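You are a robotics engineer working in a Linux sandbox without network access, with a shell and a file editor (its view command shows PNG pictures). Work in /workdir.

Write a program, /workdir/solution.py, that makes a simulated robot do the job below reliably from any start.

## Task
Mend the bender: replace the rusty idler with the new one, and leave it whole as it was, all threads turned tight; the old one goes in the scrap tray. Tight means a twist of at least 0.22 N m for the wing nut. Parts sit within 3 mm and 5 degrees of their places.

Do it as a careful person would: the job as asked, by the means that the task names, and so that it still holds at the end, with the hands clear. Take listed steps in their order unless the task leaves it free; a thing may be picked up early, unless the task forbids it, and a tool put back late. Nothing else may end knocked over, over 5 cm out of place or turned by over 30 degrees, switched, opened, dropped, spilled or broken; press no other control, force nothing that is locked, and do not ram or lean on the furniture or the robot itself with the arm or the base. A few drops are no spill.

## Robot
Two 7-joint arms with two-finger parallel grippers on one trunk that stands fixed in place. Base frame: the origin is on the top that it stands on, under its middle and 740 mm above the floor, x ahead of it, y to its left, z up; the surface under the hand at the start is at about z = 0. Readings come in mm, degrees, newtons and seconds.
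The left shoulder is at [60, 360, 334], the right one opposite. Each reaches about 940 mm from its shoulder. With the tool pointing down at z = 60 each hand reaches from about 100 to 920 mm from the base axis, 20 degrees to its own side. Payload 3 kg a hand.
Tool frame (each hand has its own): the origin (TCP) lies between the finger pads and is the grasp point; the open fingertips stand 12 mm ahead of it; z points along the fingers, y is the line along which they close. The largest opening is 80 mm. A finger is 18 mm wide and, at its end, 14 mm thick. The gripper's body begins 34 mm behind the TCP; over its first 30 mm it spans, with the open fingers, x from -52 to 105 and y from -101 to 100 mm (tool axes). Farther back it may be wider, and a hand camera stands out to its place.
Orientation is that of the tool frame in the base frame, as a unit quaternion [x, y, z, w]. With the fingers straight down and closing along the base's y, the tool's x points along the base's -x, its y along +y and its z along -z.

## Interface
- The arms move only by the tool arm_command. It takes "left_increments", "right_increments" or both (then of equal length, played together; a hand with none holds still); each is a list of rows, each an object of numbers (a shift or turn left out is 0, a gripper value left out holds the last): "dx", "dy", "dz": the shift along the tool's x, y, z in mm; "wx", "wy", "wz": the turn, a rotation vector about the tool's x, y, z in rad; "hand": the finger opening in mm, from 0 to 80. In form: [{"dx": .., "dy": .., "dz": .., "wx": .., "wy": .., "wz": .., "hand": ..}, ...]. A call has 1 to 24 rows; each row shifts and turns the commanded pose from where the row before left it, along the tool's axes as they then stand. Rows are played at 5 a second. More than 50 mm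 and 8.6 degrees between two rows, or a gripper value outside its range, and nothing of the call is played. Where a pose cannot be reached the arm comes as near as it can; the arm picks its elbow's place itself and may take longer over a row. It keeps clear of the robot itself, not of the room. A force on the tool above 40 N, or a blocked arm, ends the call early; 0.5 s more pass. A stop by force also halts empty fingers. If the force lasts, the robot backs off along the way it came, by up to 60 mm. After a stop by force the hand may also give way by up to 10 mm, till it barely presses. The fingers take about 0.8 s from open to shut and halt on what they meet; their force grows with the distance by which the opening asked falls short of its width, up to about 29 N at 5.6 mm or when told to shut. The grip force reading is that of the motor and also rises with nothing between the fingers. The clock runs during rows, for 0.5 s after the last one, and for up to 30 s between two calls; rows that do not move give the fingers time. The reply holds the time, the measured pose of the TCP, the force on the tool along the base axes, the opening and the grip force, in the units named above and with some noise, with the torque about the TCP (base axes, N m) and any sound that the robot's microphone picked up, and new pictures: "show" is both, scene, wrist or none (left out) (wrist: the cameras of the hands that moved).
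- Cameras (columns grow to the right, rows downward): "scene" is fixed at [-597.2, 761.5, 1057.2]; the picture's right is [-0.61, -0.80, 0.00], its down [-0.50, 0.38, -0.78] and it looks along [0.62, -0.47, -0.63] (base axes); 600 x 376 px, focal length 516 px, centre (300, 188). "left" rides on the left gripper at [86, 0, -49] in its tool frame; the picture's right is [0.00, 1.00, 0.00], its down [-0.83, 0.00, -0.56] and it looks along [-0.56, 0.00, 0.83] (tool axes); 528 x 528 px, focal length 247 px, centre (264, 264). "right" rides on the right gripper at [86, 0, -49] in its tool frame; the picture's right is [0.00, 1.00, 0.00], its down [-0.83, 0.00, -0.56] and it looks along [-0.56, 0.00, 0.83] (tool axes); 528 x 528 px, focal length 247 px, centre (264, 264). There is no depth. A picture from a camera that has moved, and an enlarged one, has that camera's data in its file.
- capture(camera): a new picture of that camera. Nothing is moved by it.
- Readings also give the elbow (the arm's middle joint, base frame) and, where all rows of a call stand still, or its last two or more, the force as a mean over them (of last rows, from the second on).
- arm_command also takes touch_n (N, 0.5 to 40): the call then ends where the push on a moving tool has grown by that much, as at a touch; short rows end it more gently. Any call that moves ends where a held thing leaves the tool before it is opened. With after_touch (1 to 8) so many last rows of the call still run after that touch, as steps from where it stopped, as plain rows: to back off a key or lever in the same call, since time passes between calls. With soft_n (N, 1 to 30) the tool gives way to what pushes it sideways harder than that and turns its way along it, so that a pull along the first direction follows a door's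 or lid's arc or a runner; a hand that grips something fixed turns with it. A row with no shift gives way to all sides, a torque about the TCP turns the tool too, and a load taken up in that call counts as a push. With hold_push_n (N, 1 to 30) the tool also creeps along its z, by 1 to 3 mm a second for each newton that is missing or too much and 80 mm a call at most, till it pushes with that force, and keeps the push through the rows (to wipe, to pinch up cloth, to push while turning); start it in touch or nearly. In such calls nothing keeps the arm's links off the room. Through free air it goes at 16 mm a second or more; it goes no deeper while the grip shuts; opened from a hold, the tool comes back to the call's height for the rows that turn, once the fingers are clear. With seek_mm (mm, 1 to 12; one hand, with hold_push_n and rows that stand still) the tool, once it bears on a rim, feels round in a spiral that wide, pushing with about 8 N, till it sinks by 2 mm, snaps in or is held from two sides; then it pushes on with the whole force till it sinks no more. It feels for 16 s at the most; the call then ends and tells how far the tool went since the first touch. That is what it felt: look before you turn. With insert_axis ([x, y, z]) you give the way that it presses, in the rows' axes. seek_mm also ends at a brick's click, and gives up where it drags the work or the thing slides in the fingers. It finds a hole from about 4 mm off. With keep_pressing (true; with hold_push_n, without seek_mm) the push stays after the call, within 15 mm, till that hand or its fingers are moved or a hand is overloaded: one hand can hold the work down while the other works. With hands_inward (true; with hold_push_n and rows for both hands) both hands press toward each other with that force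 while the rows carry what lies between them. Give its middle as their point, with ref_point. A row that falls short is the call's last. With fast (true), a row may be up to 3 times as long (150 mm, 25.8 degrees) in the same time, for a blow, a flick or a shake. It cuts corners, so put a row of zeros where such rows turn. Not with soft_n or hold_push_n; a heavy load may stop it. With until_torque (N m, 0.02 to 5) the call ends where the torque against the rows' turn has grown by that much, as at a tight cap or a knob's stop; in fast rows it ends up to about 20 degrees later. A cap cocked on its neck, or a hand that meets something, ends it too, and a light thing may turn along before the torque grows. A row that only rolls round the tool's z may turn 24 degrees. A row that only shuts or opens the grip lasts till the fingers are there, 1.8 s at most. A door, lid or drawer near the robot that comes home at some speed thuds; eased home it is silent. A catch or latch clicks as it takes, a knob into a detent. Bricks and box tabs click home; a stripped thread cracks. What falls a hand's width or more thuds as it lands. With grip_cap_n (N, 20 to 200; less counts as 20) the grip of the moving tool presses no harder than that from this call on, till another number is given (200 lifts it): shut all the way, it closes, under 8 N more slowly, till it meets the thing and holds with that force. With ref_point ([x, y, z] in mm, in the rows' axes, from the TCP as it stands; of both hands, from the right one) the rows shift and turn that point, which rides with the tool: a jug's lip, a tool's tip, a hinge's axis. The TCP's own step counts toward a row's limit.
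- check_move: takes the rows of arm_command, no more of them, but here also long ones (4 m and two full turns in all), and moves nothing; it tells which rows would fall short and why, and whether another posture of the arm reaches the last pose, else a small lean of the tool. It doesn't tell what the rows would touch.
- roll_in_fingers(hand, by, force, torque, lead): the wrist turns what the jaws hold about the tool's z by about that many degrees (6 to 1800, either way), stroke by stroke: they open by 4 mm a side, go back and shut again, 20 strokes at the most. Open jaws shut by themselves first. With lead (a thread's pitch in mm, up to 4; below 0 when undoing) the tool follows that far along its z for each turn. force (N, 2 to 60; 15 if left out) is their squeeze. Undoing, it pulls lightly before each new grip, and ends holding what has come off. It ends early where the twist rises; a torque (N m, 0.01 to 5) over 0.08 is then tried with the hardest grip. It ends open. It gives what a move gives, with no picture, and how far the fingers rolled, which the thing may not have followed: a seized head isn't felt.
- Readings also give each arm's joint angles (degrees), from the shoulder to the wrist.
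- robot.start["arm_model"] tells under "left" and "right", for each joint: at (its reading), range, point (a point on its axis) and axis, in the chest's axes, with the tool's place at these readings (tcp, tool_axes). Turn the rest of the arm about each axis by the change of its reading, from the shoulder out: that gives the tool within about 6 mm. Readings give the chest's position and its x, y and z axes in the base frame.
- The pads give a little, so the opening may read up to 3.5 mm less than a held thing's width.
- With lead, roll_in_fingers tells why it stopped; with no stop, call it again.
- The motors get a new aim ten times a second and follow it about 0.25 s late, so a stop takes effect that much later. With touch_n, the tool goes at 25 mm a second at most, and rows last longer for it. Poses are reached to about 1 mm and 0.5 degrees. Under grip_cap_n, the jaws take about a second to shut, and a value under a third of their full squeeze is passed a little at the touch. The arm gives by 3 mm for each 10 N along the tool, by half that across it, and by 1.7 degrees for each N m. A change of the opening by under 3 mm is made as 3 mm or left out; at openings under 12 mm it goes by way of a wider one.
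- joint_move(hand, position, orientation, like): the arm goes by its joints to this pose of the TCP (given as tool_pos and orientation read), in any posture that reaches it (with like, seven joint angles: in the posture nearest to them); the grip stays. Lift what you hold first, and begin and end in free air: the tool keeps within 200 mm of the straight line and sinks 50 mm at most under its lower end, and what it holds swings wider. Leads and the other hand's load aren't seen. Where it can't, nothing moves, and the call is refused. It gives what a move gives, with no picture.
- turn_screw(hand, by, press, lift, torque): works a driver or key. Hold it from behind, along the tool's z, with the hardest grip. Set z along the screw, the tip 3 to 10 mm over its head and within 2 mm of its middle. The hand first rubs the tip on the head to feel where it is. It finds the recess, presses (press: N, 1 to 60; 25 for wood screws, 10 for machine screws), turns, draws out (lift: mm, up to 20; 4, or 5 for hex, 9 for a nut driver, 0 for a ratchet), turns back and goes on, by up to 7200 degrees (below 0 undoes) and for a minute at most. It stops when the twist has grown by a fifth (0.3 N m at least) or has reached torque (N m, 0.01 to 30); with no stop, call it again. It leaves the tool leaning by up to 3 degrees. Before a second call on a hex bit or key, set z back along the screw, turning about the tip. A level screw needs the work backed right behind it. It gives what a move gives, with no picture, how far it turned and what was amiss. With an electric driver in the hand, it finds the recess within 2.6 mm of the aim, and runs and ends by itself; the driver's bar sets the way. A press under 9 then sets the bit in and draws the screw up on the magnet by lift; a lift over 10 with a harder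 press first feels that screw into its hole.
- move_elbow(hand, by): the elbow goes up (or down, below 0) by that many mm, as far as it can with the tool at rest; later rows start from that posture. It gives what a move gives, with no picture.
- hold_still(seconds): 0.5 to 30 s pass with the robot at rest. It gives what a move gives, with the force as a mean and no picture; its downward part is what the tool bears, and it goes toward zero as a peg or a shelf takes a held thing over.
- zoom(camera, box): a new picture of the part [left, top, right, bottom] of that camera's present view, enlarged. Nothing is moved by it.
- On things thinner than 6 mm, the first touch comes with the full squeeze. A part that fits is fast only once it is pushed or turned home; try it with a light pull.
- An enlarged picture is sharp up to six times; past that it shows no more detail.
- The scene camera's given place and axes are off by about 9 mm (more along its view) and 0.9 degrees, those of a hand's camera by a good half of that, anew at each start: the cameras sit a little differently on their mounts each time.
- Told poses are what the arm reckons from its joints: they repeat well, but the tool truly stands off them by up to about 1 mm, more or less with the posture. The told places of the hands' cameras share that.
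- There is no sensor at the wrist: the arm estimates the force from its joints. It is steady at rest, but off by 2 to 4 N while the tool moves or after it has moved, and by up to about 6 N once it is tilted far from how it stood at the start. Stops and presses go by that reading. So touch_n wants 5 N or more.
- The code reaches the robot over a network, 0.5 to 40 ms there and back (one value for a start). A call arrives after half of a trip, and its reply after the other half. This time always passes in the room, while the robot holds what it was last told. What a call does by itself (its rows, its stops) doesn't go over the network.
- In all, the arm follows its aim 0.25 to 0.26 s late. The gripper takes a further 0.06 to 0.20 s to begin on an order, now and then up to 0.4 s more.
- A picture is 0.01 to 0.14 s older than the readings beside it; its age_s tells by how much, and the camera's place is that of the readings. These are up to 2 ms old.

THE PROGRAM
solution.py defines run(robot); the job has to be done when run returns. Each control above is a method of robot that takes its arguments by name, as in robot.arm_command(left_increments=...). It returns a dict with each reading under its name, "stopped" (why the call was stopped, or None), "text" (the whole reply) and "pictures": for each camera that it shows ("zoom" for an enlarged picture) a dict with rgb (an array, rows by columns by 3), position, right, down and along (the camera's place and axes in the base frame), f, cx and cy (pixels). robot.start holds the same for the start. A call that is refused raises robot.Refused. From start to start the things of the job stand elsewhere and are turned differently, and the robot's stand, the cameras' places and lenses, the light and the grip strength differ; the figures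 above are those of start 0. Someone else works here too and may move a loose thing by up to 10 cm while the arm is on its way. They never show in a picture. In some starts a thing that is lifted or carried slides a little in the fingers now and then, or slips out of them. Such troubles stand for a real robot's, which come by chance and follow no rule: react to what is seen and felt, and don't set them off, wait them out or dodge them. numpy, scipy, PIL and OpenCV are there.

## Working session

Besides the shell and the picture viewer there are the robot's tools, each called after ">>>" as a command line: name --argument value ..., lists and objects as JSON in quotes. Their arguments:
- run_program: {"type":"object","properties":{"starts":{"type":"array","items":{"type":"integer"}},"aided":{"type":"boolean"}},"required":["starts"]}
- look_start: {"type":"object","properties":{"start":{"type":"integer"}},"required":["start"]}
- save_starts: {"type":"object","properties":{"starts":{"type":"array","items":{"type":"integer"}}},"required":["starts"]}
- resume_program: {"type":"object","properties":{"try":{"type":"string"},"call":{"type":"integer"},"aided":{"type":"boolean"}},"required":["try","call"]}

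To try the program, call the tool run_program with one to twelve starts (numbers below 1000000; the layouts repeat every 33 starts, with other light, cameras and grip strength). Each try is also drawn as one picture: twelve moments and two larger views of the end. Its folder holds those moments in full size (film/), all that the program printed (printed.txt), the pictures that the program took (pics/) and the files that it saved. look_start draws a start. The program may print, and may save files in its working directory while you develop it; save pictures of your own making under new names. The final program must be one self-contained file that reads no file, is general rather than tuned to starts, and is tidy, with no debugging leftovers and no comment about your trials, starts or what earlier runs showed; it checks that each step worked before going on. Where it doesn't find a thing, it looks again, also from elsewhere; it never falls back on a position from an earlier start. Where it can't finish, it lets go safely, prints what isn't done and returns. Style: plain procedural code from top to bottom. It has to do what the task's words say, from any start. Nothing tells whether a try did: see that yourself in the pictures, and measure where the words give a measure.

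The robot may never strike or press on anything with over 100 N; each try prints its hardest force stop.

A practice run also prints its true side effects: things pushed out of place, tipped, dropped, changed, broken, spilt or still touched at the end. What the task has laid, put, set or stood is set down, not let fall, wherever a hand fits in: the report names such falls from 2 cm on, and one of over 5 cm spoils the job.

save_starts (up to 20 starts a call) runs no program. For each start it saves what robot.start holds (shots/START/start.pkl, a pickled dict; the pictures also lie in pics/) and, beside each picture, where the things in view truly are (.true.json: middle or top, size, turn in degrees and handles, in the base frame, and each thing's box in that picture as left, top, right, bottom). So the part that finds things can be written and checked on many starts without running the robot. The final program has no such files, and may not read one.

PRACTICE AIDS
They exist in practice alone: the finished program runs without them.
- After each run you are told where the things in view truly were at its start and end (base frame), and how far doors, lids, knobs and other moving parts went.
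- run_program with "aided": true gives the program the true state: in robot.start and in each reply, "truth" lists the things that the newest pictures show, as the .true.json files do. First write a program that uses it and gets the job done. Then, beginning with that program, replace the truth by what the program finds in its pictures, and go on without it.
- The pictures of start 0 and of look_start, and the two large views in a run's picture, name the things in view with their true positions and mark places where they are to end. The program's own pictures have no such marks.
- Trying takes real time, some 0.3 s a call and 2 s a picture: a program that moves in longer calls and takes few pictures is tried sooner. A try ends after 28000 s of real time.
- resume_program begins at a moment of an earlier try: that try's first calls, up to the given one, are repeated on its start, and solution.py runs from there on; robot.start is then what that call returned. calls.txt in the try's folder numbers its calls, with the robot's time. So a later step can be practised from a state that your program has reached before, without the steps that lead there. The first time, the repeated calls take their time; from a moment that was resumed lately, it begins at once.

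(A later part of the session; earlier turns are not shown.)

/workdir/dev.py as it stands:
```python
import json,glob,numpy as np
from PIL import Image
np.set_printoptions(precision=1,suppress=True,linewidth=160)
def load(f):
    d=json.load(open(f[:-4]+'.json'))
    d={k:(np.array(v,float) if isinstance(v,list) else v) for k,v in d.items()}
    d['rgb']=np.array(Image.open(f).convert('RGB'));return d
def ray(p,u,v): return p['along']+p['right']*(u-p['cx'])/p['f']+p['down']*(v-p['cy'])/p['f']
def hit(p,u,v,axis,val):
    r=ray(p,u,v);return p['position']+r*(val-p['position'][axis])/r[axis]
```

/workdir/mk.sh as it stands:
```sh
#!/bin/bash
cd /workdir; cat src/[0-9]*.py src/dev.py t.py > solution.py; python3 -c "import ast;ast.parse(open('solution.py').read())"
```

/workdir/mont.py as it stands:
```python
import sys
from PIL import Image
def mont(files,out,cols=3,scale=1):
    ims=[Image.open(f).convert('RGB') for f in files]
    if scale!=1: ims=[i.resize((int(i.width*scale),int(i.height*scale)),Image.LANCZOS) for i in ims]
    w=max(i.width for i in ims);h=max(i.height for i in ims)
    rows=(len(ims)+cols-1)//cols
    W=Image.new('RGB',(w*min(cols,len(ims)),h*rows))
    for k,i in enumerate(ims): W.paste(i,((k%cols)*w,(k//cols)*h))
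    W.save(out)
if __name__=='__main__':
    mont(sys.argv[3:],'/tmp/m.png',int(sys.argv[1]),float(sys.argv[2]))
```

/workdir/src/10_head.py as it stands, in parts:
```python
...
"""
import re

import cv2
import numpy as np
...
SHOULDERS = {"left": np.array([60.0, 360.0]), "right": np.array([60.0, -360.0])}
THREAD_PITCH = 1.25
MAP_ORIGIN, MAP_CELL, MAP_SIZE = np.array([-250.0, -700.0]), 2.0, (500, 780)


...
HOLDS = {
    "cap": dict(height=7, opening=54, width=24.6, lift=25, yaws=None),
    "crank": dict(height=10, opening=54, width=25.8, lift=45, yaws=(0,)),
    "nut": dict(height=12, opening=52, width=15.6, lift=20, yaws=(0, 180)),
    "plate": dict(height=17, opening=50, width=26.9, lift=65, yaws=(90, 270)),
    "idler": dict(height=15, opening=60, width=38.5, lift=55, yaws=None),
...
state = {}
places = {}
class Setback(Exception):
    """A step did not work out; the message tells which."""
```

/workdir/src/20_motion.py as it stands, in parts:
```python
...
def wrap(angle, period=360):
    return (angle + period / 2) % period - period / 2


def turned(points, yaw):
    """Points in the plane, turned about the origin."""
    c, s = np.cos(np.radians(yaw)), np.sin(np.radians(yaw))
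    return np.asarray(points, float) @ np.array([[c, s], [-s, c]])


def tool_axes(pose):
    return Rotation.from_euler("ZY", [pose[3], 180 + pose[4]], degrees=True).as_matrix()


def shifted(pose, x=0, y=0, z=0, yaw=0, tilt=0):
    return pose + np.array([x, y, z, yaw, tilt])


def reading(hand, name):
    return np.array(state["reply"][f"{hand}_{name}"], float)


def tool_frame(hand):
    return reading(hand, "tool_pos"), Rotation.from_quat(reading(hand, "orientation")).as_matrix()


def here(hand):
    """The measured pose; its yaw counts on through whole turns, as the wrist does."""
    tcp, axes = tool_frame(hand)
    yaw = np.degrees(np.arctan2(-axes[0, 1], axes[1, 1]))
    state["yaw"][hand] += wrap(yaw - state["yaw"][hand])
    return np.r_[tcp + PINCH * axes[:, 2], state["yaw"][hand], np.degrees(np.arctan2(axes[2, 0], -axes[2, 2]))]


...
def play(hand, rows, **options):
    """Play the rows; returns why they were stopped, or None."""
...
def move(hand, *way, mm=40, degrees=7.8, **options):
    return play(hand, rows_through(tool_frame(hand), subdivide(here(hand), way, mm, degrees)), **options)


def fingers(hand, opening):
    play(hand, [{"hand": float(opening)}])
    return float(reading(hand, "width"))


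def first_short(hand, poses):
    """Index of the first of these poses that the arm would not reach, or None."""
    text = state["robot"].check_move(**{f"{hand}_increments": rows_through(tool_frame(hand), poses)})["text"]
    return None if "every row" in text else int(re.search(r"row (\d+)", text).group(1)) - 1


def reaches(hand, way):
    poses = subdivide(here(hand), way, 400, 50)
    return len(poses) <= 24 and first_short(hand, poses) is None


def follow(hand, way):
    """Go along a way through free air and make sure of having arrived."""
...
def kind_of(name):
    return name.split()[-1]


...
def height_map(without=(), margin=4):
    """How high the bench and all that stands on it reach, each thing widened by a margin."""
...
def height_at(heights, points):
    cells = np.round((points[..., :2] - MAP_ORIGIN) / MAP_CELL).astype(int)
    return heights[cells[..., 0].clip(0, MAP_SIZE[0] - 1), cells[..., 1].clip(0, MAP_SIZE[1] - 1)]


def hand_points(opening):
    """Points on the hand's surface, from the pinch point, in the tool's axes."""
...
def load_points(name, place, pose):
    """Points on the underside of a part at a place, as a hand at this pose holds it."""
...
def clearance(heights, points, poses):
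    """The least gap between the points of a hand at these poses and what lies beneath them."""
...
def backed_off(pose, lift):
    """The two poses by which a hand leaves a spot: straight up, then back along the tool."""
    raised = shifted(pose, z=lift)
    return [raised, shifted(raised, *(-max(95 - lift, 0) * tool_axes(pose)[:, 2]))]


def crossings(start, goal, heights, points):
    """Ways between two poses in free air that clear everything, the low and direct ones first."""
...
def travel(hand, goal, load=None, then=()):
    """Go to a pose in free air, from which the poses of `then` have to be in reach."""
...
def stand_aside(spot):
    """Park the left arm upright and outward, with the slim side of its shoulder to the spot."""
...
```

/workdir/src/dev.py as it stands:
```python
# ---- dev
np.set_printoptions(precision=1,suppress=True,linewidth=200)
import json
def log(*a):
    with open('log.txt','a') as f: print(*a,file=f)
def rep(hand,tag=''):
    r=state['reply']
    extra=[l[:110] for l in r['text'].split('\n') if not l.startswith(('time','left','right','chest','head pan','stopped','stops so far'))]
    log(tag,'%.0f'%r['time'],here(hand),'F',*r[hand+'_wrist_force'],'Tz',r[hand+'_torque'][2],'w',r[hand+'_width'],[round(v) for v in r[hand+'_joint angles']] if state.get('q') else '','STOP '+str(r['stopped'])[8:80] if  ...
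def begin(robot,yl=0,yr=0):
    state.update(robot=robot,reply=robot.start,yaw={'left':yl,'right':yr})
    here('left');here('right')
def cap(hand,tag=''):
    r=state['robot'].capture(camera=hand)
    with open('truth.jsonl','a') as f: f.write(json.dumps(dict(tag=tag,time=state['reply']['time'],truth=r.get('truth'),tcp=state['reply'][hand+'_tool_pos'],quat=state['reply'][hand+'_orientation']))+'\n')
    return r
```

>>> run_program --starts '[1,16,24,30]' --aided true

```text
start 1: the program ran to its end; ended at 23 s after 16 calls; force stops 0; side effects: none; picture: runs/025_start1/film.png
truly, at the start (base frame, mm): idler middle [106.0, 192.0, 31.0], turned -90.0 degrees; idler middle [177.0, 328.0, 15.0], turned -70.0 degrees; top plate middle [122.0, 150.0, 57.0], turned -90.0 degrees; crank middle [175.0, 150.0, 100.0], turned 0.0 degrees; wing nut middle [120.0, 242.0, 65.0], turned -90.0 degrees; wing nut middle [120.0, 58.0, 65.0], turned -90.0 degrees; shaft cap middle [137.0, 150.0, 102.0], turned -90.0 degrees; rusty idler middle [106.0, 108.0, 31.0], turned -90.0 degrees; rolled hoop middle [460.0, -310.0, 10.0], turned -90.0 degrees; leaflet middle [441.0, 410.0, 133.0], turned -87.0 degrees; rolled hoop middle [440.0, -150.0, 10.0], turned -90.0 degrees; scrap tray middle [160.0, -170.0, 15.0], turned -90.0 degrees
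truly, at the end (base frame, mm): idler middle [106.0, 192.0, 31.0], turned -90.0 degrees; idler middle [177.0, 328.0, 15.0], turned -70.0 degrees; drive roller middle [136.0, 150.0, 59.0], turned -90.0 degrees; top plate middle [122.0, 150.0, 57.0], turned -90.0 degrees; crank middle [175.0, 150.0, 100.0], turned 0.0 degrees; wing nut middle [120.0, 242.0, 65.0], turned -90.0 degrees; wing nut middle [120.0, 58.0, 65.0], turned -90.0 degrees; shaft cap middle [137.0, 150.0, 102.0], turned -90.0 degrees; rusty idler middle [106.0, 108.0, 31.0], turned -90.0 degrees; scrap tray middle [160.0, -170.0, 15.0], turned -90.0 degrees; leaflet middle [441.0, 410.0, 133.0], turned -87.0 degrees

start 16: the program ran to its end; ended at 22 s after 16 calls; force stops 0; side effects: none; picture: runs/025_start16/film.png
truly, at the start (base frame, mm): idler middle [106.0, 192.0, 31.0], turned -90.0 degrees; top plate middle [122.0, 150.0, 57.0], turned -90.0 degrees; crank middle [175.0, 150.0, 100.0], turned 0.0 degrees; wing nut middle [120.0, 242.0, 65.0], turned -90.0 degrees; wing nut middle [120.0, 58.0, 65.0], turned -90.0 degrees; shaft cap middle [137.0, 150.0, 102.0], turned -90.0 degrees; rusty idler middle [106.0, 108.0, 31.0], turned -90.0 degrees; scrap tray top [160.0, -170.0, 4.0], turned -90.0 degrees; rolled hoop middle [460.0, -310.0, 10.0], turned -90.0 degrees; rolled hoop middle [440.0, -150.0, 10.0], turned -90.0 degrees; leaflet middle [385.0, 409.0, 133.0], turned -85.0 degrees; scrap tray middle [160.0, -170.0, 15.0], turned -90.0 degrees
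truly, at the end (base frame, mm): idler middle [106.0, 192.0, 31.0], turned -90.0 degrees; idler middle [105.0, 511.0, 15.0], turned -58.0 degrees; drive roller middle [136.0, 150.0, 59.0], turned -90.0 degrees; top plate middle [122.0, 150.0, 57.0], turned -90.0 degrees; crank middle [175.0, 150.0, 100.0], turned 0.0 degrees; wing nut middle [120.0, 242.0, 65.0], turned -90.0 degrees; wing nut middle [120.0, 58.0, 65.0], turned -90.0 degrees; shaft cap middle [137.0, 150.0, 102.0], turned -90.0 degrees; rusty idler middle [106.0, 108.0, 31.0], turned -90.0 degrees; scrap tray middle [160.0, -170.0, 15.0], turned -90.0 degrees; leaflet middle [385.0, 409.0, 133.0], turned -85.0 degrees

start 24: the program ran to its end; ended at 25 s after 18 calls; force stops 0; side effects: none; picture: runs/025_start24/film.png
truly, at the start (base frame, mm): idler middle [156.0, 42.0, 31.0], turned -90.0 degrees; idler middle [41.0, 141.0, 15.0], turned 170.0 degrees; top plate middle [172.0, 0.0, 57.0], turned -90.0 degrees; crank middle [225.0, 0.0, 100.0], turned 0.0 degrees; wing nut middle [170.0, 92.0, 65.0], turned -90.0 degrees; wing nut middle [170.0, -92.0, 65.0], turned -90.0 degrees; shaft cap middle [187.0, 0.0, 102.0], turned -90.0 degrees; rusty idler middle [156.0, -42.0, 31.0], turned -90.0 degrees; rolled hoop middle [490.0, -300.0, 10.0], turned -90.0 degrees; rolled hoop middle [510.0, -460.0, 10.0], turned -90.0 degrees; leaflet middle [423.0, 274.0, 133.0], turned -82.0 degrees
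truly, at the end (base frame, mm): idler middle [156.0, 42.0, 31.0], turned -90.0 degrees; idler middle [41.0, 141.0, 15.0], turned 170.0 degrees; drive roller middle [186.0, 0.0, 59.0], turned -90.0 degrees; top plate middle [172.0, 0.0, 57.0], turned -90.0 degrees; crank middle [225.0, 0.0, 100.0], turned 0.0 degrees; wing nut middle [170.0, 92.0, 65.0], turned -90.0 degrees; wing nut middle [170.0, -92.0, 65.0], turned -90.0 degrees; shaft cap middle [187.0, 0.0, 102.0], turned -90.0 degrees; rusty idler middle [156.0, -42.0, 31.0], turned -90.0 degrees; scrap tray middle [210.0, -320.0, 15.0], turned -90.0 degrees; leaflet middle [423.0, 274.0, 133.0], turned -82.0 degrees

start 30: the program ran to its end; ended at 23 s after 17 calls; force stops 0; side effects: none; picture: runs/025_start30/film.png
truly, at the start (base frame, mm): idler middle [156.0, 142.0, 31.0], turned -90.0 degrees; idler middle [71.0, 230.0, 15.0], turned 171.0 degrees; top plate middle [172.0, 100.0, 57.0], turned -90.0 degrees; crank middle [225.0, 100.0, 100.0], turned 0.0 degrees; wing nut middle [170.0, 192.0, 65.0], turned -90.0 degrees; wing nut middle [170.0, 8.0, 65.0], turned -90.0 degrees; shaft cap middle [187.0, 100.0, 102.0], turned -90.0 degrees; rusty idler middle [156.0, 58.0, 31.0], turned -90.0 degrees; scrap tray top [210.0, -220.0, 4.0], turned -90.0 degrees; leaflet middle [448.0, 388.0, 133.0], turned -73.0 degrees; rolled hoop middle [490.0, -200.0, 10.0], turned -90.0 degrees; rolled hoop middle [510.0, -360.0, 10.0], turned -90.0 degrees; scrap tray middle [210.0, -220.0, 15.0], turned -90.0 degrees
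truly, at the end (base frame, mm): idler middle [156.0, 142.0, 31.0], turned -90.0 degrees; idler middle [71.0, 230.0, 15.0], turned 171.0 degrees; drive roller middle [186.0, 100.0, 59.0], turned -90.0 degrees; top plate middle [172.0, 100.0, 57.0], turned -90.0 degrees; crank middle [225.0, 100.0, 100.0], turned 0.0 degrees; wing nut middle [170.0, 192.0, 65.0], turned -90.0 degrees; wing nut middle [170.0, 8.0, 65.0], turned -90.0 degrees; shaft cap middle [187.0, 100.0, 102.0], turned -90.0 degrees; rusty idler middle [156.0, 58.0, 31.0], turned -90.0 degrees; scrap tray middle [210.0, -220.0, 15.0], turned -90.0 degrees; leaflet middle [448.0, 388.0, 133.0], turned -73.0 degrees
```

```bash
cd /workdir; cat runs/025_start1/log.txt | cut -c1-250; python3 mont.py 6 0.5 runs/025_start*/pics/*[0-9]_{left,right}.png; ls runs/025_start1/pics; cat runs/025_start1/pics/*_right.json | head -c 900
```

```text
['stopped', 'text', 'time', 'left_tool_pos', 'left_orientation', 'left_wrist_force', 'left_torque', 'left_width', 'left_gripper_force', 'left_joint angles', 'left_elbow', 'right_tool_pos', 'right_orientation', 'right_wrist_force', 'right_torque', 'ri
 5 [270.8 619.4 430.2  30.   19.8] F -0.2 0.3 0.9 Tz -0.08 w 79.9 [-41, -28, -5, 128, -7, 98, -15]  
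 10 [333.2 875.4 549.2  35.9 -12.2] F 0.5 0.2 1.4 Tz -0.04 w 79.9 [59, 13, -124, 100, 2, 68, -31]  
 12 [ 329.2 -119.7  400.1    0.2   24.7] F 0.0 -0.3 -0.1 Tz -0.07 w 79.9 [10, -23, 20, 128, 19, 96, 26]  
 15 [330.6 230.2 400.6   0.1  25.2] F -0.2 -0.1 1.4 Tz -0.03 w 79.9 [33, 30, 36, 71, 6, 94, 66]  
 17 [160.1 151.5 200.3  -0.5  20.2] F -0.2 0.6 1.8 Tz -0.11 w 79.9 [33, 11, 41, 128, 16, 50, 63]  
 20 [120.6 150.  189.9  90.4  10.2] F 0.0 0.0 0.2 Tz 0.04 w 79.9 [34, 16, 50, 125, -16, 57, 5]  
 23 [110.1 149.3 199.5 179.8  20. ] F -1.1 0.8 1.0 Tz 0.06 w 79.9 [30, 10, 60, 132, -39, 50, -63]  
000_left.json
000_left.png
000_right.json
000_right.png
000_scene.json
000_scene.png
005_left.json
005_left.png
010_right.json
010_right.png
012_right.json
012_right.png
015_right.json
015_right.png
017_right.json
017_right.png
020_right.json
020_right.png
{"position": [365.5, -359.8, 289.9], "right": [-0.0022, 1.0, 0.0002], "down": [0.8266, 0.0016, 0.5628], "along": [0.5628, 0.0014, -0.8266], "f": 247.4, "cx": 264.0, "cy": 264.0, "age_s": 0.034}{"position": [274.3, -120.0, 487.0], "right": [-0.0037, 1.0, -0.005], "down": [0.9864, 0.0045, 0.1642], "along": [0.1642, -0.0043, -0.9864], "f": 247.4, "cx": 264.0, "cy": 264.0, "age_s": 0.046}{"position": [276.3, 229.7, 488.0], "right": [-0.0039, 1.0, 0.0013], "down": [0.9878, 0.0036, 0.1558], "along": [0.1558, 0.0018, -0.9878], "f": 247.4, "cx": 264.0, "cy": 264.0, "age_s": 0.044}{"position": [98.4, 150.9, 282.8], "right": [0.007, 0.9999, 0.0068], "down": [0.9704, -0.0085, 0.2413], "along": [0.2414, 0.0049, -0.9705], "f": 247.4, "cx": 264.0, "cy": 264.0, "age_s": 0.04}{"position": [120.5, 74.9, 260.4], "right": [-1.0, -0.0089, -0.0048], "down": [-0.0102, 0.9143, 0.4049], "along": [0.0008, 0.4049
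```

```bash
cd /workdir; python3 mont.py 6 0.6 $(for s in 1 16 24 30; do ls runs/025_start$s/pics/*.png | grep -v 000_; done)
```

```text
(no output)
```

View /tmp/m.png

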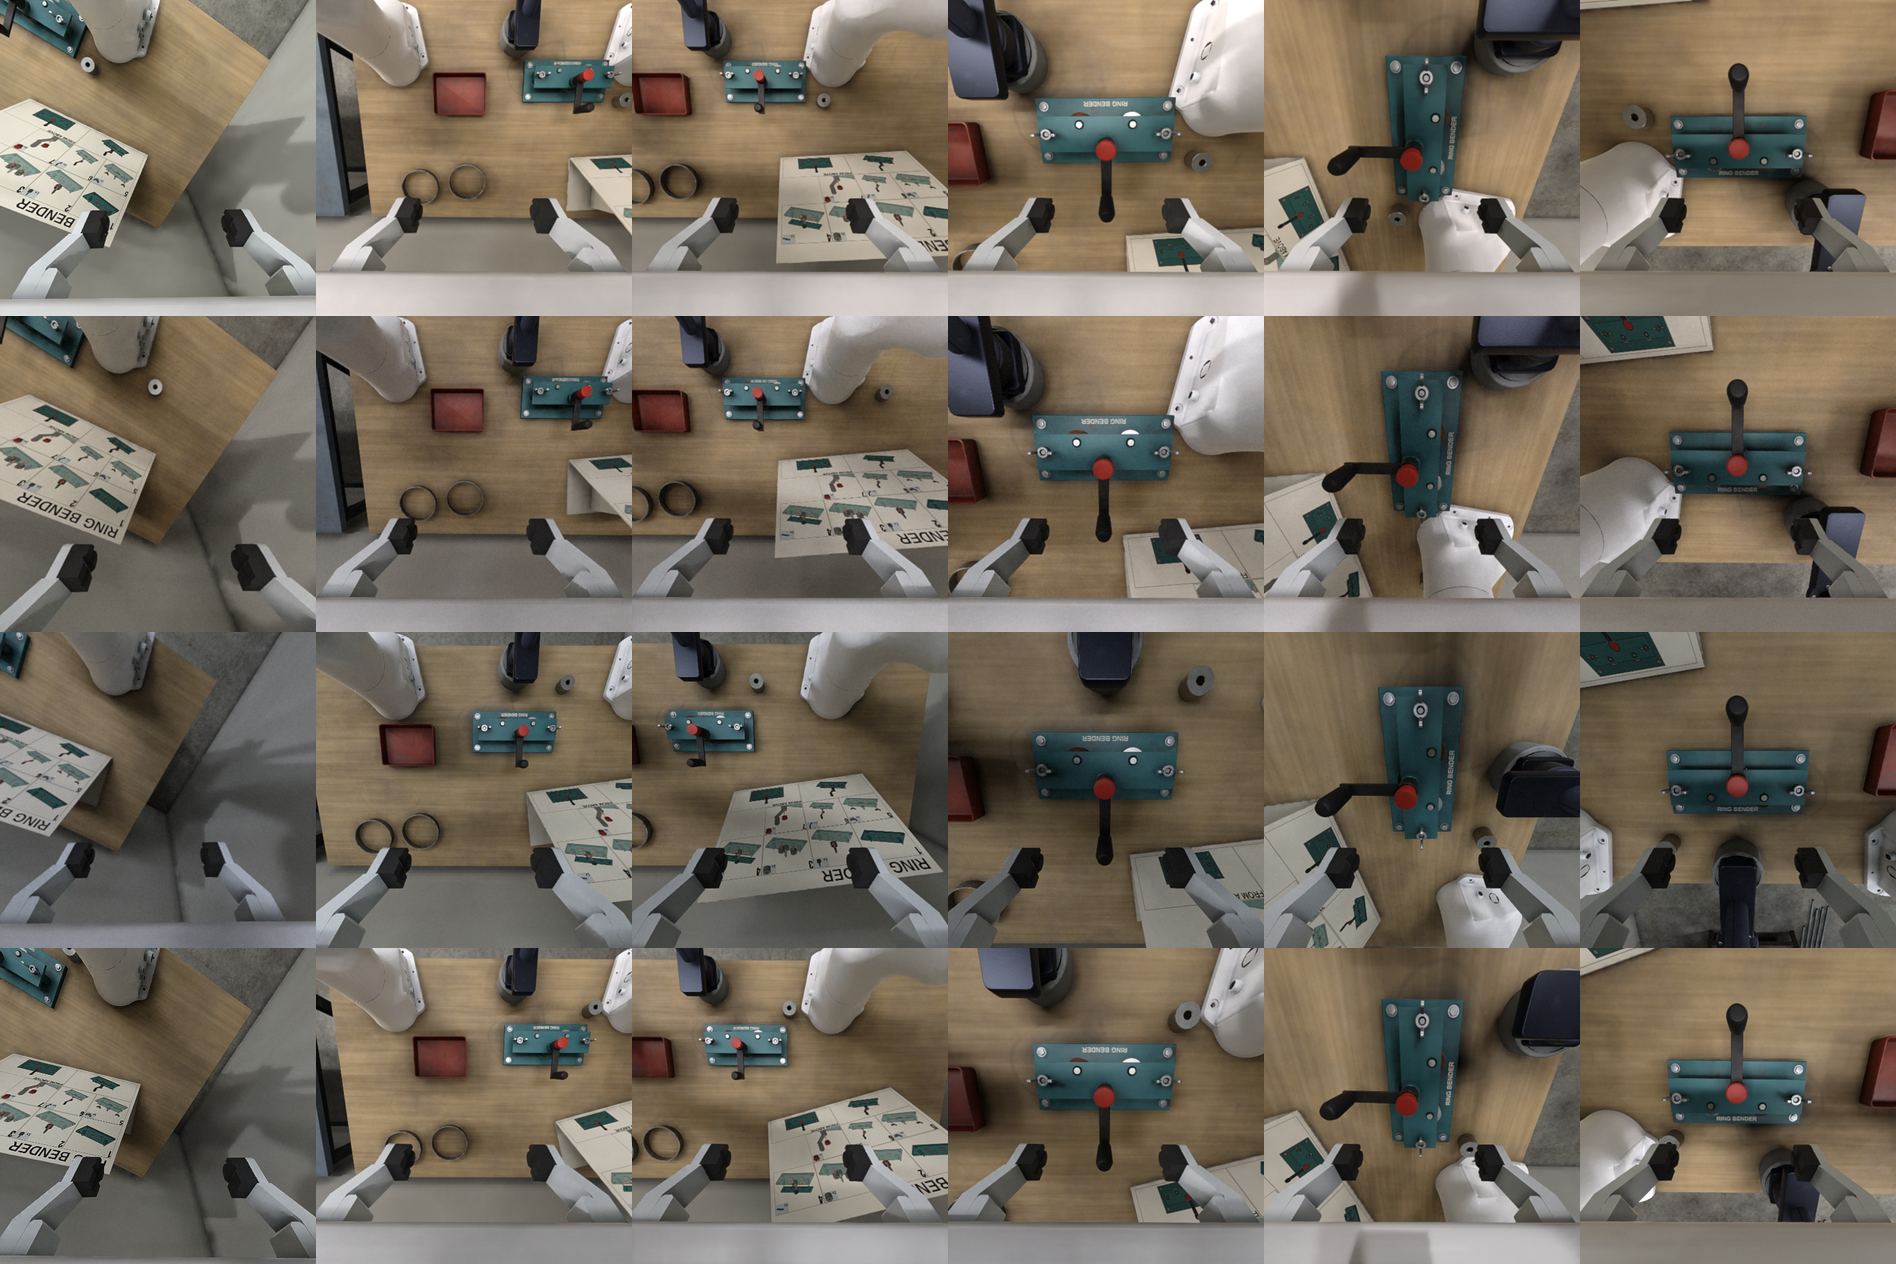

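```bash
cd /workdir; cat > src/40_handle.py <<'EOF'
# ---------------------------------------------------------------- choosing grips and spots

def on_bender(x, y, z, yaw=0):
    bender = places["bender"]
    return np.r_[bender[:2] + turned([x, y], bender[3]), z, bender[3] + yaw]


def bearing(hand, spot):
    """Direction of a spot from a hand's shoulder."""
    return np.degrees(np.arctan2(*(spot[:2] - SHOULDERS[hand])[::-1]))


def easy_yaw(hand, spot):
    """The yaw at which the last joint stands in the middle of its range."""
    return bearing(hand, spot) + (45 if hand == "right" else -45)


def arm_span(hand, pose):
    """Distance from the shoulder to the wrist."""
    return np.linalg.norm(pose[:3] - 217 * tool_axes(pose)[:, 2] - np.r_[SHOULDERS[hand], 334])


def pose_at(name, place, yaw, tilt, back=0):
    """The pose that holds a part at a place, `back` mm off its axis; a crank on the bench lies askew."""
    kind = kind_of(name)
    askew = kind == "crank" and place[2] < 5
    pose = np.r_[place[:2], place[2] + HOLDS[kind]["height"] + 1.5 * askew, yaw, tilt + CRANK_LEAN * askew]
    return shifted(pose, *turned([back * np.sign(tilt), 0], yaw))


def poses_at(hand, name, place, heights, tilt, turn, back=0):
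    """Poses that hold a part at a place and clear all else, the easiest first.

    turn is the hand's yaw against the part's own, or None where any will do.
    """
    middle = easy_yaw(hand, place)
    if turn is None:
        yaws = middle + np.arange(-150, 151, 10)
    else:
        period = 180 if kind_of(name) == "nut" else 360
        yaws = middle + wrap(place[3] + turn - middle, period) + period * np.array([-1, 0, 1])
    points = hand_points(HOLDS[kind_of(name)]["opening"])
    rated = []
    for yaw in yaws[np.abs(yaws - middle) <= 150]:
        pose = pose_at(name, place, yaw, tilt, back)
        if 300 < arm_span(hand, pose) < 815 and clearance(heights[0], points, [pose]) > 0:
            roomy = [clearance(wider, points, [pose]) > 0 for wider in heights[1:]]
            rated.append((abs(yaw - middle) - 60 * sum(roomy), pose))
    return [pose for _, pose in sorted(rated, key=lambda pair: pair[0])]


def height_maps(name):
    return [height_map(without=[name], margin=margin) for margin in (2, 6, 14)]


def in_reach(hand, name, pose):
    raised, hover = backed_off(pose, HOLDS[kind_of(name)]["lift"])
    heights = height_map(margin=10)
    return any(reaches(hand, [*way, raised, pose]) for way in crossings(here(hand), hover, heights, hand_points(80)))


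def free_spots(name):
    """Places on the bare bench for a part, the handiest for the right arm first."""
    heights = height_map(without=[name], margin=28)
    heights[~state["bare bench"]] = 1
    yaws = {"plate": (0, 90, 180, 270), "crank": (0, 45, 90, -45)}.get(kind_of(name), (0,))
    rated = []
    for yaw in yaws:
        origin = np.array([0, 0, 0, yaw], float)
        upright = np.zeros(5)
        footprint = load_points(name, origin, upright) @ tool_axes(upright).T
        footprint = np.vstack([footprint, footprint / 2])
        for x in range(150, 481, 15):
            for y in range(-450, 451, 15):
                spot = origin + [x, y, 0, 0]
                reach = np.linalg.norm(spot[:2] - SHOULDERS["right"])
                if 305 < reach < 720 and height_at(heights, spot[:3] + footprint).max() == 0:
                    crowding = sum(max(130 - np.linalg.norm(spot[:2] - place[:2]), 0)
                                   for other, place in places.items() if other != name and place[2] < 5)
                    rated.append((np.linalg.norm(spot[:2] - on_bender(130, -150, 0)[:2])
                                  + 2 * max(340 - reach, 0) + crowding, spot))
    return [spot for _, spot in sorted(rated, key=lambda pair: pair[0])]


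def put_poses(hand, name, targets, heights, tilt, turn, back=0):
    """Pairs of a target and a pose for it; on the bench a round part or a nut may face any way."""
    for target in targets:
        any_way = kind_of(name) == "nut"
        for pose in poses_at(hand, name, target, heights, tilt, None if any_way else turn, back)[:2]:
            yield (np.r_[target[:3], pose[3] - turn] if any_way else target), pose


def choose_grip(name, targets, grips):
    """The first of the grips (hand, tilt, back) that serves both where the part is and at one of the targets."""
    heights = height_maps(name)
    for hand, tilt, back in grips:
        for turn in HOLDS[kind_of(name)]["turns"]:
            sources = poses_at(hand, name, places[name], heights, tilt, turn, back)
            goals = list(islice(put_poses(hand, name, targets, heights, tilt, turn, back), 4)) if sources else []
            if targets and not goals:
                continue
            for pose in sources[:4]:
                if in_reach(hand, name, pose):
                    if not targets or any(in_reach(hand, name, goal) for _, goal in goals):
                        return dict(name=name, hand=hand, tilt=tilt, back=back, turn=turn, pose=pose)
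                    break
    return None


# ---------------------------------------------------------------- taking and putting

def descend(hand, pose, force=8, mm=3):
    """Go gently down to a pose; returns how far above it the hand came to bear on something."""
    for _ in range(3):
        if not guarded(hand, pose, mm=mm, touch_n=force):
            break
        lowest = here(hand)[2]
        guarded(hand, shifted(here(hand), z=-1.5), mm=1)
        if here(hand)[2] > lowest - 0.7:
            break
    return here(hand)[2] - pose[2]


def guarded(hand, *way, **options):
    """A move with a part in the fingers: the part has to be there afterwards."""
    stopped = move(hand, *way, **options)
    check_held()
    return stopped


def check_held():
    grip = state["held"]
    if grip and abs(reading(grip["hand"], "width") - HOLDS[kind_of(grip["name"])]["width"]) > 3:
        state["held"] = None
        places[grip["name"]] = np.r_[here(grip["hand"])[:2], 0, places[grip["name"]][3]]
        raise Setback(f"the {grip['name']} slipped out of the fingers")


def reach_down(hand, pose, lift):
    follow(hand, [shifted(pose, z=lift)])
    if move(hand, shifted(pose, z=10), touch_n=12) or move(hand, pose, touch_n=12):
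        raise Setback("the fingers met something on the way down")


def take(grip):
    """Close the fingers on a part, after a last look at it if it lies loose."""
    name, hand, pose = grip["name"], grip["hand"], grip["pose"]
    hold = HOLDS[kind_of(name)]
    raised, hover = backed_off(pose, hold["lift"])
    if not travel(hand, hover, then=[raised, pose]):
        raise Setback(f"no way leads to the {name}")
    fingers(hand, hold["opening"])
    if places[name][2] < 5:
        change = look_again(hand, name)
        if np.abs(change).max() > 8:
            raise Setback(f"the {name} is not where it was")
        pose = shifted(pose, change[0], change[1], 0, 0 if grip["turn"] is None else change[3])
    reach_down(hand, pose, hold["lift"])
    if abs(fingers(hand, 0) - hold["width"]) > 2:
        raise Setback(f"the fingers did not close on the {name}")
    state["held"] = dict(grip, load=(name, load_points(name, places[name], pose)))
    rep(hand, 'took ' + name)


def lift_out():
    grip = state["held"]
    hand = grip["hand"]
    raised, hover = backed_off(here(hand), HOLDS[kind_of(grip["name"])]["lift"])
    if guarded(hand, shifted(here(hand), z=14), mm=2) or guarded(hand, raised, mm=8):
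        raise Setback(f"the {grip['name']} does not come free")
    rep(hand, ' lifted')
    follow(hand, [hover])
    check_held()


def carry_to(goals):
    """Carry the held part to just above the first of the (place, pose) pairs that a way leads to."""
    grip = state["held"]
    for place, pose in islice(goals, 12):
        raised, hover = backed_off(pose, HOLDS[kind_of(grip["name"])]["lift"])
        if travel(grip["hand"], hover, load=grip["load"], then=[raised, pose]):
            follow(grip["hand"], [raised])
            check_held()
            return place, pose
    raise Setback(f"no way leads to a place for the {grip['name']}")


def goals_for(targets):
    grip = state["held"]
    return put_poses(grip["hand"], grip["name"], targets, height_maps(grip["name"]),
                     grip["tilt"], grip["turn"], grip["back"])


def let_go(place):
    grip = state["held"]
    hand, hold = grip["hand"], HOLDS[kind_of(grip["name"])]
    places[grip["name"]], state["held"] = place, None
    fingers(hand, hold["opening"])
    follow(hand, backed_off(here(hand), hold["lift"]))


def set_down(targets):
    """Stand the held part on the bench or in the tray."""
    hand, name = state["held"]["hand"], state["held"]["name"]
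    place, pose = carry_to(goals_for(targets))
    guarded(hand, shifted(pose, z=12), touch_n=12)
    gap = descend(hand, shifted(pose, z=-5), force=6, mm=1.5) - 5
    rep(hand, 'set %s gap %.1f' % (name, gap))
    if gap > 10:
        raise Setback(f"something lies under the {name}")
    let_go(np.r_[place[:2] + here(hand)[:2] - pose[:2], place[2:]])


def seek(hand, push=10, radius=4):
    """Feel round for the pin under the held part."""
    down = tool_frame(hand)[1].T @ [0, 0, -1]
    play(hand, [{}] * 4, hold_push_n=push, seek_mm=radius, insert_axis=down.tolist())
    rep(hand, ' seek')
    check_held()


def slide_on(seat):
    """Lower the held part over its pins to its seat; where it hangs, feel for them and wiggle it."""
    hand, name = state["held"]["hand"], state["held"]["name"]
    _, pose = carry_to(goals_for([seat]))
    for attempt in range(6):
        gap = descend(hand, np.r_[here(hand)[:2] if attempt else pose[:2], pose[2] - 4, here(hand)[3:]]) - 4
        rep(hand, 'slide %s gap %.1f' % (name, gap))
        if gap < 4 or (kind_of(name) == "cap" and gap < 8):
            return
        if attempt % 2 == 0 and kind_of(name) in ("plate", "crank"):
            swing = 3 if kind_of(name) == "plate" else 12
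            start = here(hand)
            for yaw in np.array([0.3, -0.3, 0.6, -0.6, 1, -1, 0]) * swing:
                guarded(hand, np.r_[here(hand)[:3], start[3] + yaw, start[4]], degrees=swing / 3)
                if here(hand)[2] < start[2] - 1.2:
                    break
            rep(hand, ' wiggled')
        else:
            seek(hand)
    raise Setback(f"the {name} does not go onto its seat")


# ---------------------------------------------------------------- the wing nuts

def clear_yaws(name, seat):
    """Stretches of yaw (tilt, low, high) in which the hand clears everything at a nut, the widest first."""
    heights, points = height_map(without=[name], margin=2), hand_points(HOLDS["nut"]["opening"])
    stretches = []
    for tilt, spread in ((0, 150), (32, 240)):
        yaws = easy_yaw("right", seat) + np.arange(-spread, spread + 1, 3)
        poses = [pose_at(name, seat, yaw, tilt) for yaw in yaws]
        clear = [clearance(heights, points, [pose]) > 0 and arm_span("right", pose) > 285 for pose in poses]
        edges = np.flatnonzero(np.diff(np.r_[0, clear, 0])).reshape(-1, 2)
        stretches += [(tilt, yaws[first], yaws[last - 1]) for first, last in edges if last - first > 15]
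    return sorted(stretches, key=lambda s: (s[0] > 0 or s[2] - s[1] < 70, s[1] - s[2]))


def reachable_yaws(low, high):
    """The part of a stretch of yaw through which the arm can swing the hand where it stands."""
    start, ends = here("right"), []
    for end in (low, high):
        poses = [np.r_[start[:3], yaw, start[4]] for yaw in np.linspace(start[3], end, 25)[1:]]
        short = first_short("right", poses)
        ends.append(end if short is None else start[3] + (end - start[3]) * max(short - 1, 0) / 24)
    return ends


def next_hold(wings, start, end):
    """The yaw nearest to `start` at which the fingers can take the hub between the wings, or the wing tips."""
    for yaw in np.linspace(start, end, int(abs(end - start)) + 1)[:-10]:
        if not 20 < abs(wrap(wings - yaw, 180)) < 80:
            return yaw
    return start


def grasp_nut(pose, wings):
    """Open, swing to a pose, shut. Returns the wings' direction and whether the hub is held."""
    fingers("right", HOLDS["nut"]["opening"])
    if move("right", pose) or move("right", pose):
        raise Setback("the hand met something at the wing nut")
    width = fingers("right", 0)
    if width < 12:
        raise Setback("the wing nut is not between the fingers")
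    slant = wrap(wings - here("right")[3], 180)
    expected = (0, 21) if width < 18 else (70, 90) if width > 35 else (21, 70)
    return wings - slant + np.copysign(np.clip(abs(slant), *expected), slant), width < 18


def comes_off():
    """Pull lightly at the held nut: a free one follows, one on its thread does not."""
    start = here("right")
    move("right", shifted(start, z=4), mm=2)
    rose = here("right")[2] - start[2]
    rep('right', '  pull %.1f' % rose)
    if rose < 2.2:
        move("right", shifted(here("right"), z=-4), mm=2)
    return rose >= 2.2


def unscrew(name, seat):
    """Undo a wing nut stroke by stroke, until it is free in the fingers."""
    lift = HOLDS["nut"]["lift"]
    for tilt, low, high in clear_yaws(name, seat):
        pose = pose_at(name, places[name], (low + high) / 2, tilt)
        raised, hover = backed_off(pose, lift)
        if travel("right", hover, then=[raised, pose]):
            fingers("right", HOLDS["nut"]["opening"])
            reach_down("right", pose, lift)
            low2, high2 = reachable_yaws(low, high)
            log('range', tilt, low, high, low2, high2)
            low, high = low2, high2
            if high - low > 48:
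                break
            follow("right", [raised, hover])
    else:
        raise Setback(f"the hand has no room to turn the {name}")
    state["swing"][name] = (tilt, low, high)
    nut = places[name]
    while nut[2] < seat[2] + 11:
        nut[3], by_hub = grasp_nut(pose_at(name, nut, next_hold(nut[3], low, high), tilt), nut[3])
        start = here("right")
        move("right", np.r_[start[:2], start[2] + (high - start[3]) / 360 * THREAD_PITCH, high, tilt])
        stroke = here("right")[3] - start[3]
        nut += [0, 0, max(stroke, 10) / 360 * THREAD_PITCH, stroke]
        rep('right', 'undo %.0f %.1f' % (stroke, nut[2]))
        if by_hub and nut[2] > seat[2] + 5 and comes_off():
            grip = dict(name=name, hand="right", tilt=tilt, back=0, turn=wrap(here("right")[3] - nut[3], 180))
            state["held"] = dict(grip, load=(name, load_points(name, nut, pose_at(name, nut, high, tilt))))
            return
    raise Setback(f"the {name} does not come off")


def start_thread(name, seat):
    """Set the held nut on its stud and turn it until the thread has caught it."""
    tilt, low, high = state["swing"][name]
    tip = seat + [0, 0, 8, 0]
    turn = state["held"]["turn"]
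    _, pose = carry_to(iter([(tip, pose_at(name, tip, high - 2, tilt))]))
    for attempt in range(4):
        gap = descend("right", np.r_[here("right")[:2] if attempt else pose[:2], pose[2] - 4, pose[3:]], force=6, mm=1.5) - 4
        rep('right', 'nut on gap %.1f' % gap)
        if attempt:
            seek("right", push=8, radius=3)
        start = here("right")
        guarded("right", np.r_[start[:2], start[2] - 0.5, max(low, start[3] - 120), tilt])
        rep('right', ' turned')
        guarded("right", shifted(here("right"), z=1.5))
        if not comes_off():
            stroke = here("right")[3] - start[3]
            places[name] = np.r_[seat[:2], tip[2] - 0.5 + stroke / 360 * THREAD_PITCH, here("right")[3] - turn]
            state["held"] = None
            return
        guarded("right", np.r_[here("right")[:2], pose[2] + 6, pose[3:]])
    raise Setback(f"the {name} does not catch its thread")


def tighten(name, seat):
    """Run a nut down its thread and twist it home; the twist is read as the drop in torque on letting go."""
    tilt, low, high = state["swing"][name]
    nut = places[name]
    for _ in range(70):
        nut[3], by_hub = grasp_nut(pose_at(name, nut, next_hold(nut[3], high, low), tilt), nut[3])
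        start = here("right")
        stopped = move("right", np.r_[start[:2], start[2] + (low - start[3]) / 360 * THREAD_PITCH, low, tilt],
                       degrees=7.8 if nut[2] > seat[2] + 1.5 else 3, until_torque=0.5)
        stroke = here("right")[3] - start[3]
        nut += [0, 0, max(stroke / 360 * THREAD_PITCH, seat[2] - nut[2]), stroke]
        loaded = reading("right", "torque")[2]
        rep('right', 'do %.0f %.1f' % (stroke, nut[2]))
        fingers("right", HOLDS["nut"]["opening"])
        twist = loaded - reading("right", "torque")[2]
        log('   twist %.2f' % twist)
        if twist > 0.4 and nut[2] < seat[2] + 1.5:
            follow("right", backed_off(here("right"), HOLDS["nut"]["lift"]))
            return
    raise Setback(f"the {name} does not come tight")


EOF
python3 - <<'EOF'
import re
p='/workdir/src/10_head.py';s=open(p).read()
s=s.replace("import re\n","import re\nfrom itertools import islice\n").replace("THREAD_PITCH = 1.25\n","THREAD_PITCH = 1.25\nCRANK_LEAN = 7.0\n")
s=s.replace("yaws=None","turns=(None,)").replace("yaws=(0,)","turns=(0,)").replace("yaws=(0, 180)","turns=(0,)").replace("yaws=(90, 270)","turns=(90, 270)")
open(p,'w').write(s)
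EOF
cat > src/aided.py <<'EOF'
# ---- aided stand-ins
def true_place(t):
    c=np.array(t['centre'],float);yaw=t['yaw'];z=t['foot_top_z'][0]
    if t['name']=='top plate': return np.r_[c[:2]+turned([14,0],yaw+90),z,yaw+90]
    if t['name']=='crank': return np.r_[c[:2]-turned([40.5 if z<5 else 39,0],yaw),z,yaw]
    if t['name'] in('scrap tray',): return np.r_[c[:2],0,yaw+90]
    if t['name']=='leaflet': return np.r_[c[:2],0,yaw+90]
    return np.r_[c[:2],z,yaw]
TN={'cap':'shaft cap','crank':'crank','plate':'top plate','near nut':'wing nut','far nut':'wing nut','new idler':'idler','rusty idler':'rusty idler'}
def look_again(hand,name):
    r=cap(hand,name)
    ts=[t for t in r['truth'] if t['name']==TN[name] and t['foot_top_z'][0]<10]
    if not ts: raise Setback('not seen '+name)
    t=min(ts,key=lambda t:np.linalg.norm(true_place(t)[:2]-places[name][:2]))
    p=true_place(t);ch=p-places[name];ch[2]=0
    ch[3]=0 if HOLDS[kind_of(name)]['turns']==(None,) else wrap(ch[3],180 if kind_of(name)=='nut' else 360)
    log('look',name,places[name],p,'tilt',t['tilt'],ch)
    if np.abs(ch[:2]).max()<2 and abs(ch[3])<3 and name in state['parked']: return np.zeros(4)
    places[name]=places[name]+ch
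    return ch
def survey():
    for h in ('left','right'):
        p=here(h);follow(h,[np.r_[p[:2],400,p[3:]]])
    follow('left',[np.array([380,520,450,0,0.]),np.array([250,700,450,30,0.])])
    stand_aside(np.array([120,240.]))
    follow('right',[np.array([330,-120,400,0,25.])]);T=cap('right','V1')['truth']
    follow('right',[np.array([330,230,400,0,25.])]);T+=cap('right','V2')['truth']
    T+=state['robot'].start['truth'];T=[t for t in T if 'centre' in t]
    get=lambda n:[true_place(t) for t in T if t['name']==n]
    p=get('top plate')[0];places['bender']=np.r_[p[:2]-[16,0],0,0]
    for d,z,yaw,tilt in (((40,0),200,0,20),((0,0),190,90,10),((-10,0),200,180,20)):
        follow('right',[np.r_[places['bender'][:2]+d,z,yaw,tilt]]);T+=[t for t in cap('right','K')['truth'] if 'centre' in t]
    places['tray']=get('scrap tray')[0];places['leaflet']=get('leaflet')[0]
    for i,p in enumerate(get('rolled hoop')[:2]): places['%d hoop'%i]=p
    places['new idler']=[p for p in get('idler') if p[2]<5][0]
    bare=np.zeros(MAP_SIZE,bool);bare[:int((places['bender'][0]+400-MAP_ORIGIN[0])/2),:]=True
    state['bare bench']=bare
    state['rusty side']=-1
EOF
cat > src/50_run.py <<'EOF'
# ---------------------------------------------------------------- the job

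RIGHT_GRIPS = [("right", tilt, 0) for tilt in (0, 20, -20, 32, -30)]
AWKWARD_GRIPS = RIGHT_GRIPS + [("right", -30, 7), ("right", 40, 0), ("right", 40, 7), ("right", -35, 7),
                               ("left", 0, 0), ("left", 32, 0), ("left", 48, 0)]


def pick_up(name, targets, grips=RIGHT_GRIPS):
    grip = choose_grip(name, targets, grips)
    if not grip:
        raise Setback(f"no grip reaches the {name}")
    log('grip', grip)
    take(grip)
    lift_out()


def park(name):
    spots = free_spots(name)
    pick_up(name, spots)
    set_down(spots)
    state["parked"].add(name)


def park_nut(name, seat):
    unscrew(name, seat)
    lift_out()
    set_down(free_spots(name))
    state["parked"].add(name)


def pick_up_idler(name, targets):
    """Take an idler so that it can go to one of the targets, by way of a free spot if no one grip will do."""
    if not choose_grip(name, targets, RIGHT_GRIPS[:3]):
        spots = free_spots(name)
        if name == "new idler":
            stand_aside(places[name])
        pick_up(name, spots, AWKWARD_GRIPS)
        hand = state["held"]["hand"]
        set_down(spots)
        if name == "new idler":
            stand_aside(places["bender"] + [0, 92, 0, 0])
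    pick_up(name, targets)


def scrap(name):
    tray = places["tray"]
    targets = [np.r_[tray[:2] + turned([x, y], tray[3]), 4, 0] for x in (0, 15, 26) for y in (0, 20, 40, -20)]
    pick_up_idler(name, targets)
    set_down(targets)


def fit(name, seat):
    if kind_of(name) == "idler":
        pick_up_idler(name, [seat])
    else:
        pick_up(name, [seat])
    slide_on(seat)
    if name == "cap":
        for _ in range(8):
            guarded("right", shifted(here("right"), z=-2), mm=1)
            rep('right', ' press')
            if reading("right", "wrist_force")[2] > 28:
                break
    let_go(seat.copy())


def fit_nut(name, seat):
    pick_up(name, [], [("right", state["swing"][name][0], 0)])
    start_thread(name, seat)
    tighten(name, seat)


def job_steps():
    side = state["rusty side"]
    seats = {"cap": on_bender(16, 0, 92), "crank": on_bender(16, 0, 67), "plate": on_bender(16, 0, 47),
             "near nut": on_bender(0, -92, 53, 90), "far nut": on_bender(0, 92, 53, 90),
             "rusty idler": on_bender(-14, 42 * side, 16), "good idler": on_bender(-14, -42 * side, 16)}
    for name, seat in seats.items():
        places.setdefault(name, seat.copy())
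    return [(park, "cap"), (park, "crank"), (park_nut, "near nut", seats["near nut"]),
            (park_nut, "far nut", seats["far nut"]), (park, "plate"), (scrap, "rusty idler"),
            (fit, "new idler", seats["rusty idler"]), (fit, "plate", seats["plate"]),
            (fit_nut, "far nut", seats["far nut"]), (fit_nut, "near nut", seats["near nut"]),
            (fit, "crank", seats["crank"]), (fit, "cap", seats["cap"])]
EOF
cat > t.py <<'EOF'
import pickle,os,time as _t
def run(robot):
    begin(robot);state.update(held=None,swing={},parked=set())
    survey()
    for step,*args in job_steps():
        t0=_t.process_time()
        for k in range(3):
            try:
                step(*args);break
            except Setback as e:
                log('SETBACK',e);rep('right');print(step.__name__,args[0],e)
                if state['held'] or k==2: return
                fingers('right',60);move('right',shifted(here('right'),z=60))
        log('== done',step.__name__,args[0],'cpu %.1f'%(_t.process_time()-t0),'t',state['reply']['time'])
    print('all done')
EOF
sed -i 's#src/dev.py t.py#src/dev.py ${AID-src/aided.py} t.py#' mk.sh; ./mk.sh
```

```text
(no output)
```

>>> run_program --starts '[0]' --aided true

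```text
start 0: the program ran to its end; ended at 786 s after 537 calls; force stops 0; side effects: rr idler1 is still touched; picture: runs/026_start0/film.png
truly, at the start (base frame, mm): idler middle [106.0, 192.0, 31.0], turned -90.0 degrees; idler middle [232.0, 94.0, 15.0], turned -100.0 degrees; top plate middle [122.0, 150.0, 57.0], turned -90.0 degrees; crank middle [175.0, 150.0, 100.0], turned 0.0 degrees; wing nut middle [120.0, 242.0, 65.0], turned -90.0 degrees; wing nut middle [120.0, 58.0, 65.0], turned -90.0 degrees; shaft cap middle [137.0, 150.0, 102.0], turned -90.0 degrees; rusty idler middle [106.0, 108.0, 31.0], turned -90.0 degrees; scrap tray top [160.0, -170.0, 4.0], turned -90.0 degrees; rolled hoop middle [460.0, -310.0, 10.0], turned -90.0 degrees; rolled hoop middle [440.0, -150.0, 10.0], turned -90.0 degrees; leaflet middle [429.0, 367.0, 133.0], turned -84.0 degrees; scrap tray middle [160.0, -170.0, 15.0], turned -90.0 degrees
truly, at the end (base frame, mm): idler middle [106.0, 192.0, 31.0], turned -90.0 degrees; idler middle [232.0, 93.0, 110.0], turned -99.0 degrees; drive roller middle [136.0, 150.0, 59.0], turned -91.0 degrees; top plate middle [391.0, -435.0, 10.0], turned 0.0 degrees; crank middle [390.0, 75.0, 30.0], turned 45.0 degrees; wing nut middle [151.0, -15.0, 12.0], turned -49.0 degrees; shaft cap middle [256.0, -30.0, 10.0], turned -112.0 degrees; rusty idler middle [161.0, -169.0, 19.0], turned 57.0 degrees; scrap tray top [160.0, -170.0, 4.0], turned -90.0 degrees; scrap tray middle [160.0, -170.0, 15.0], turned -90.0 degrees; leaflet middle [429.0, 367.0, 133.0], turned -84.0 degrees
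scrap rusty idler the right hand did not get through: stopped in row 1 (right hand): the arm was blocked (arm near the robot's body); the commanded pose is now the measured one
fit new idler no way leads to a place for the new idler
```

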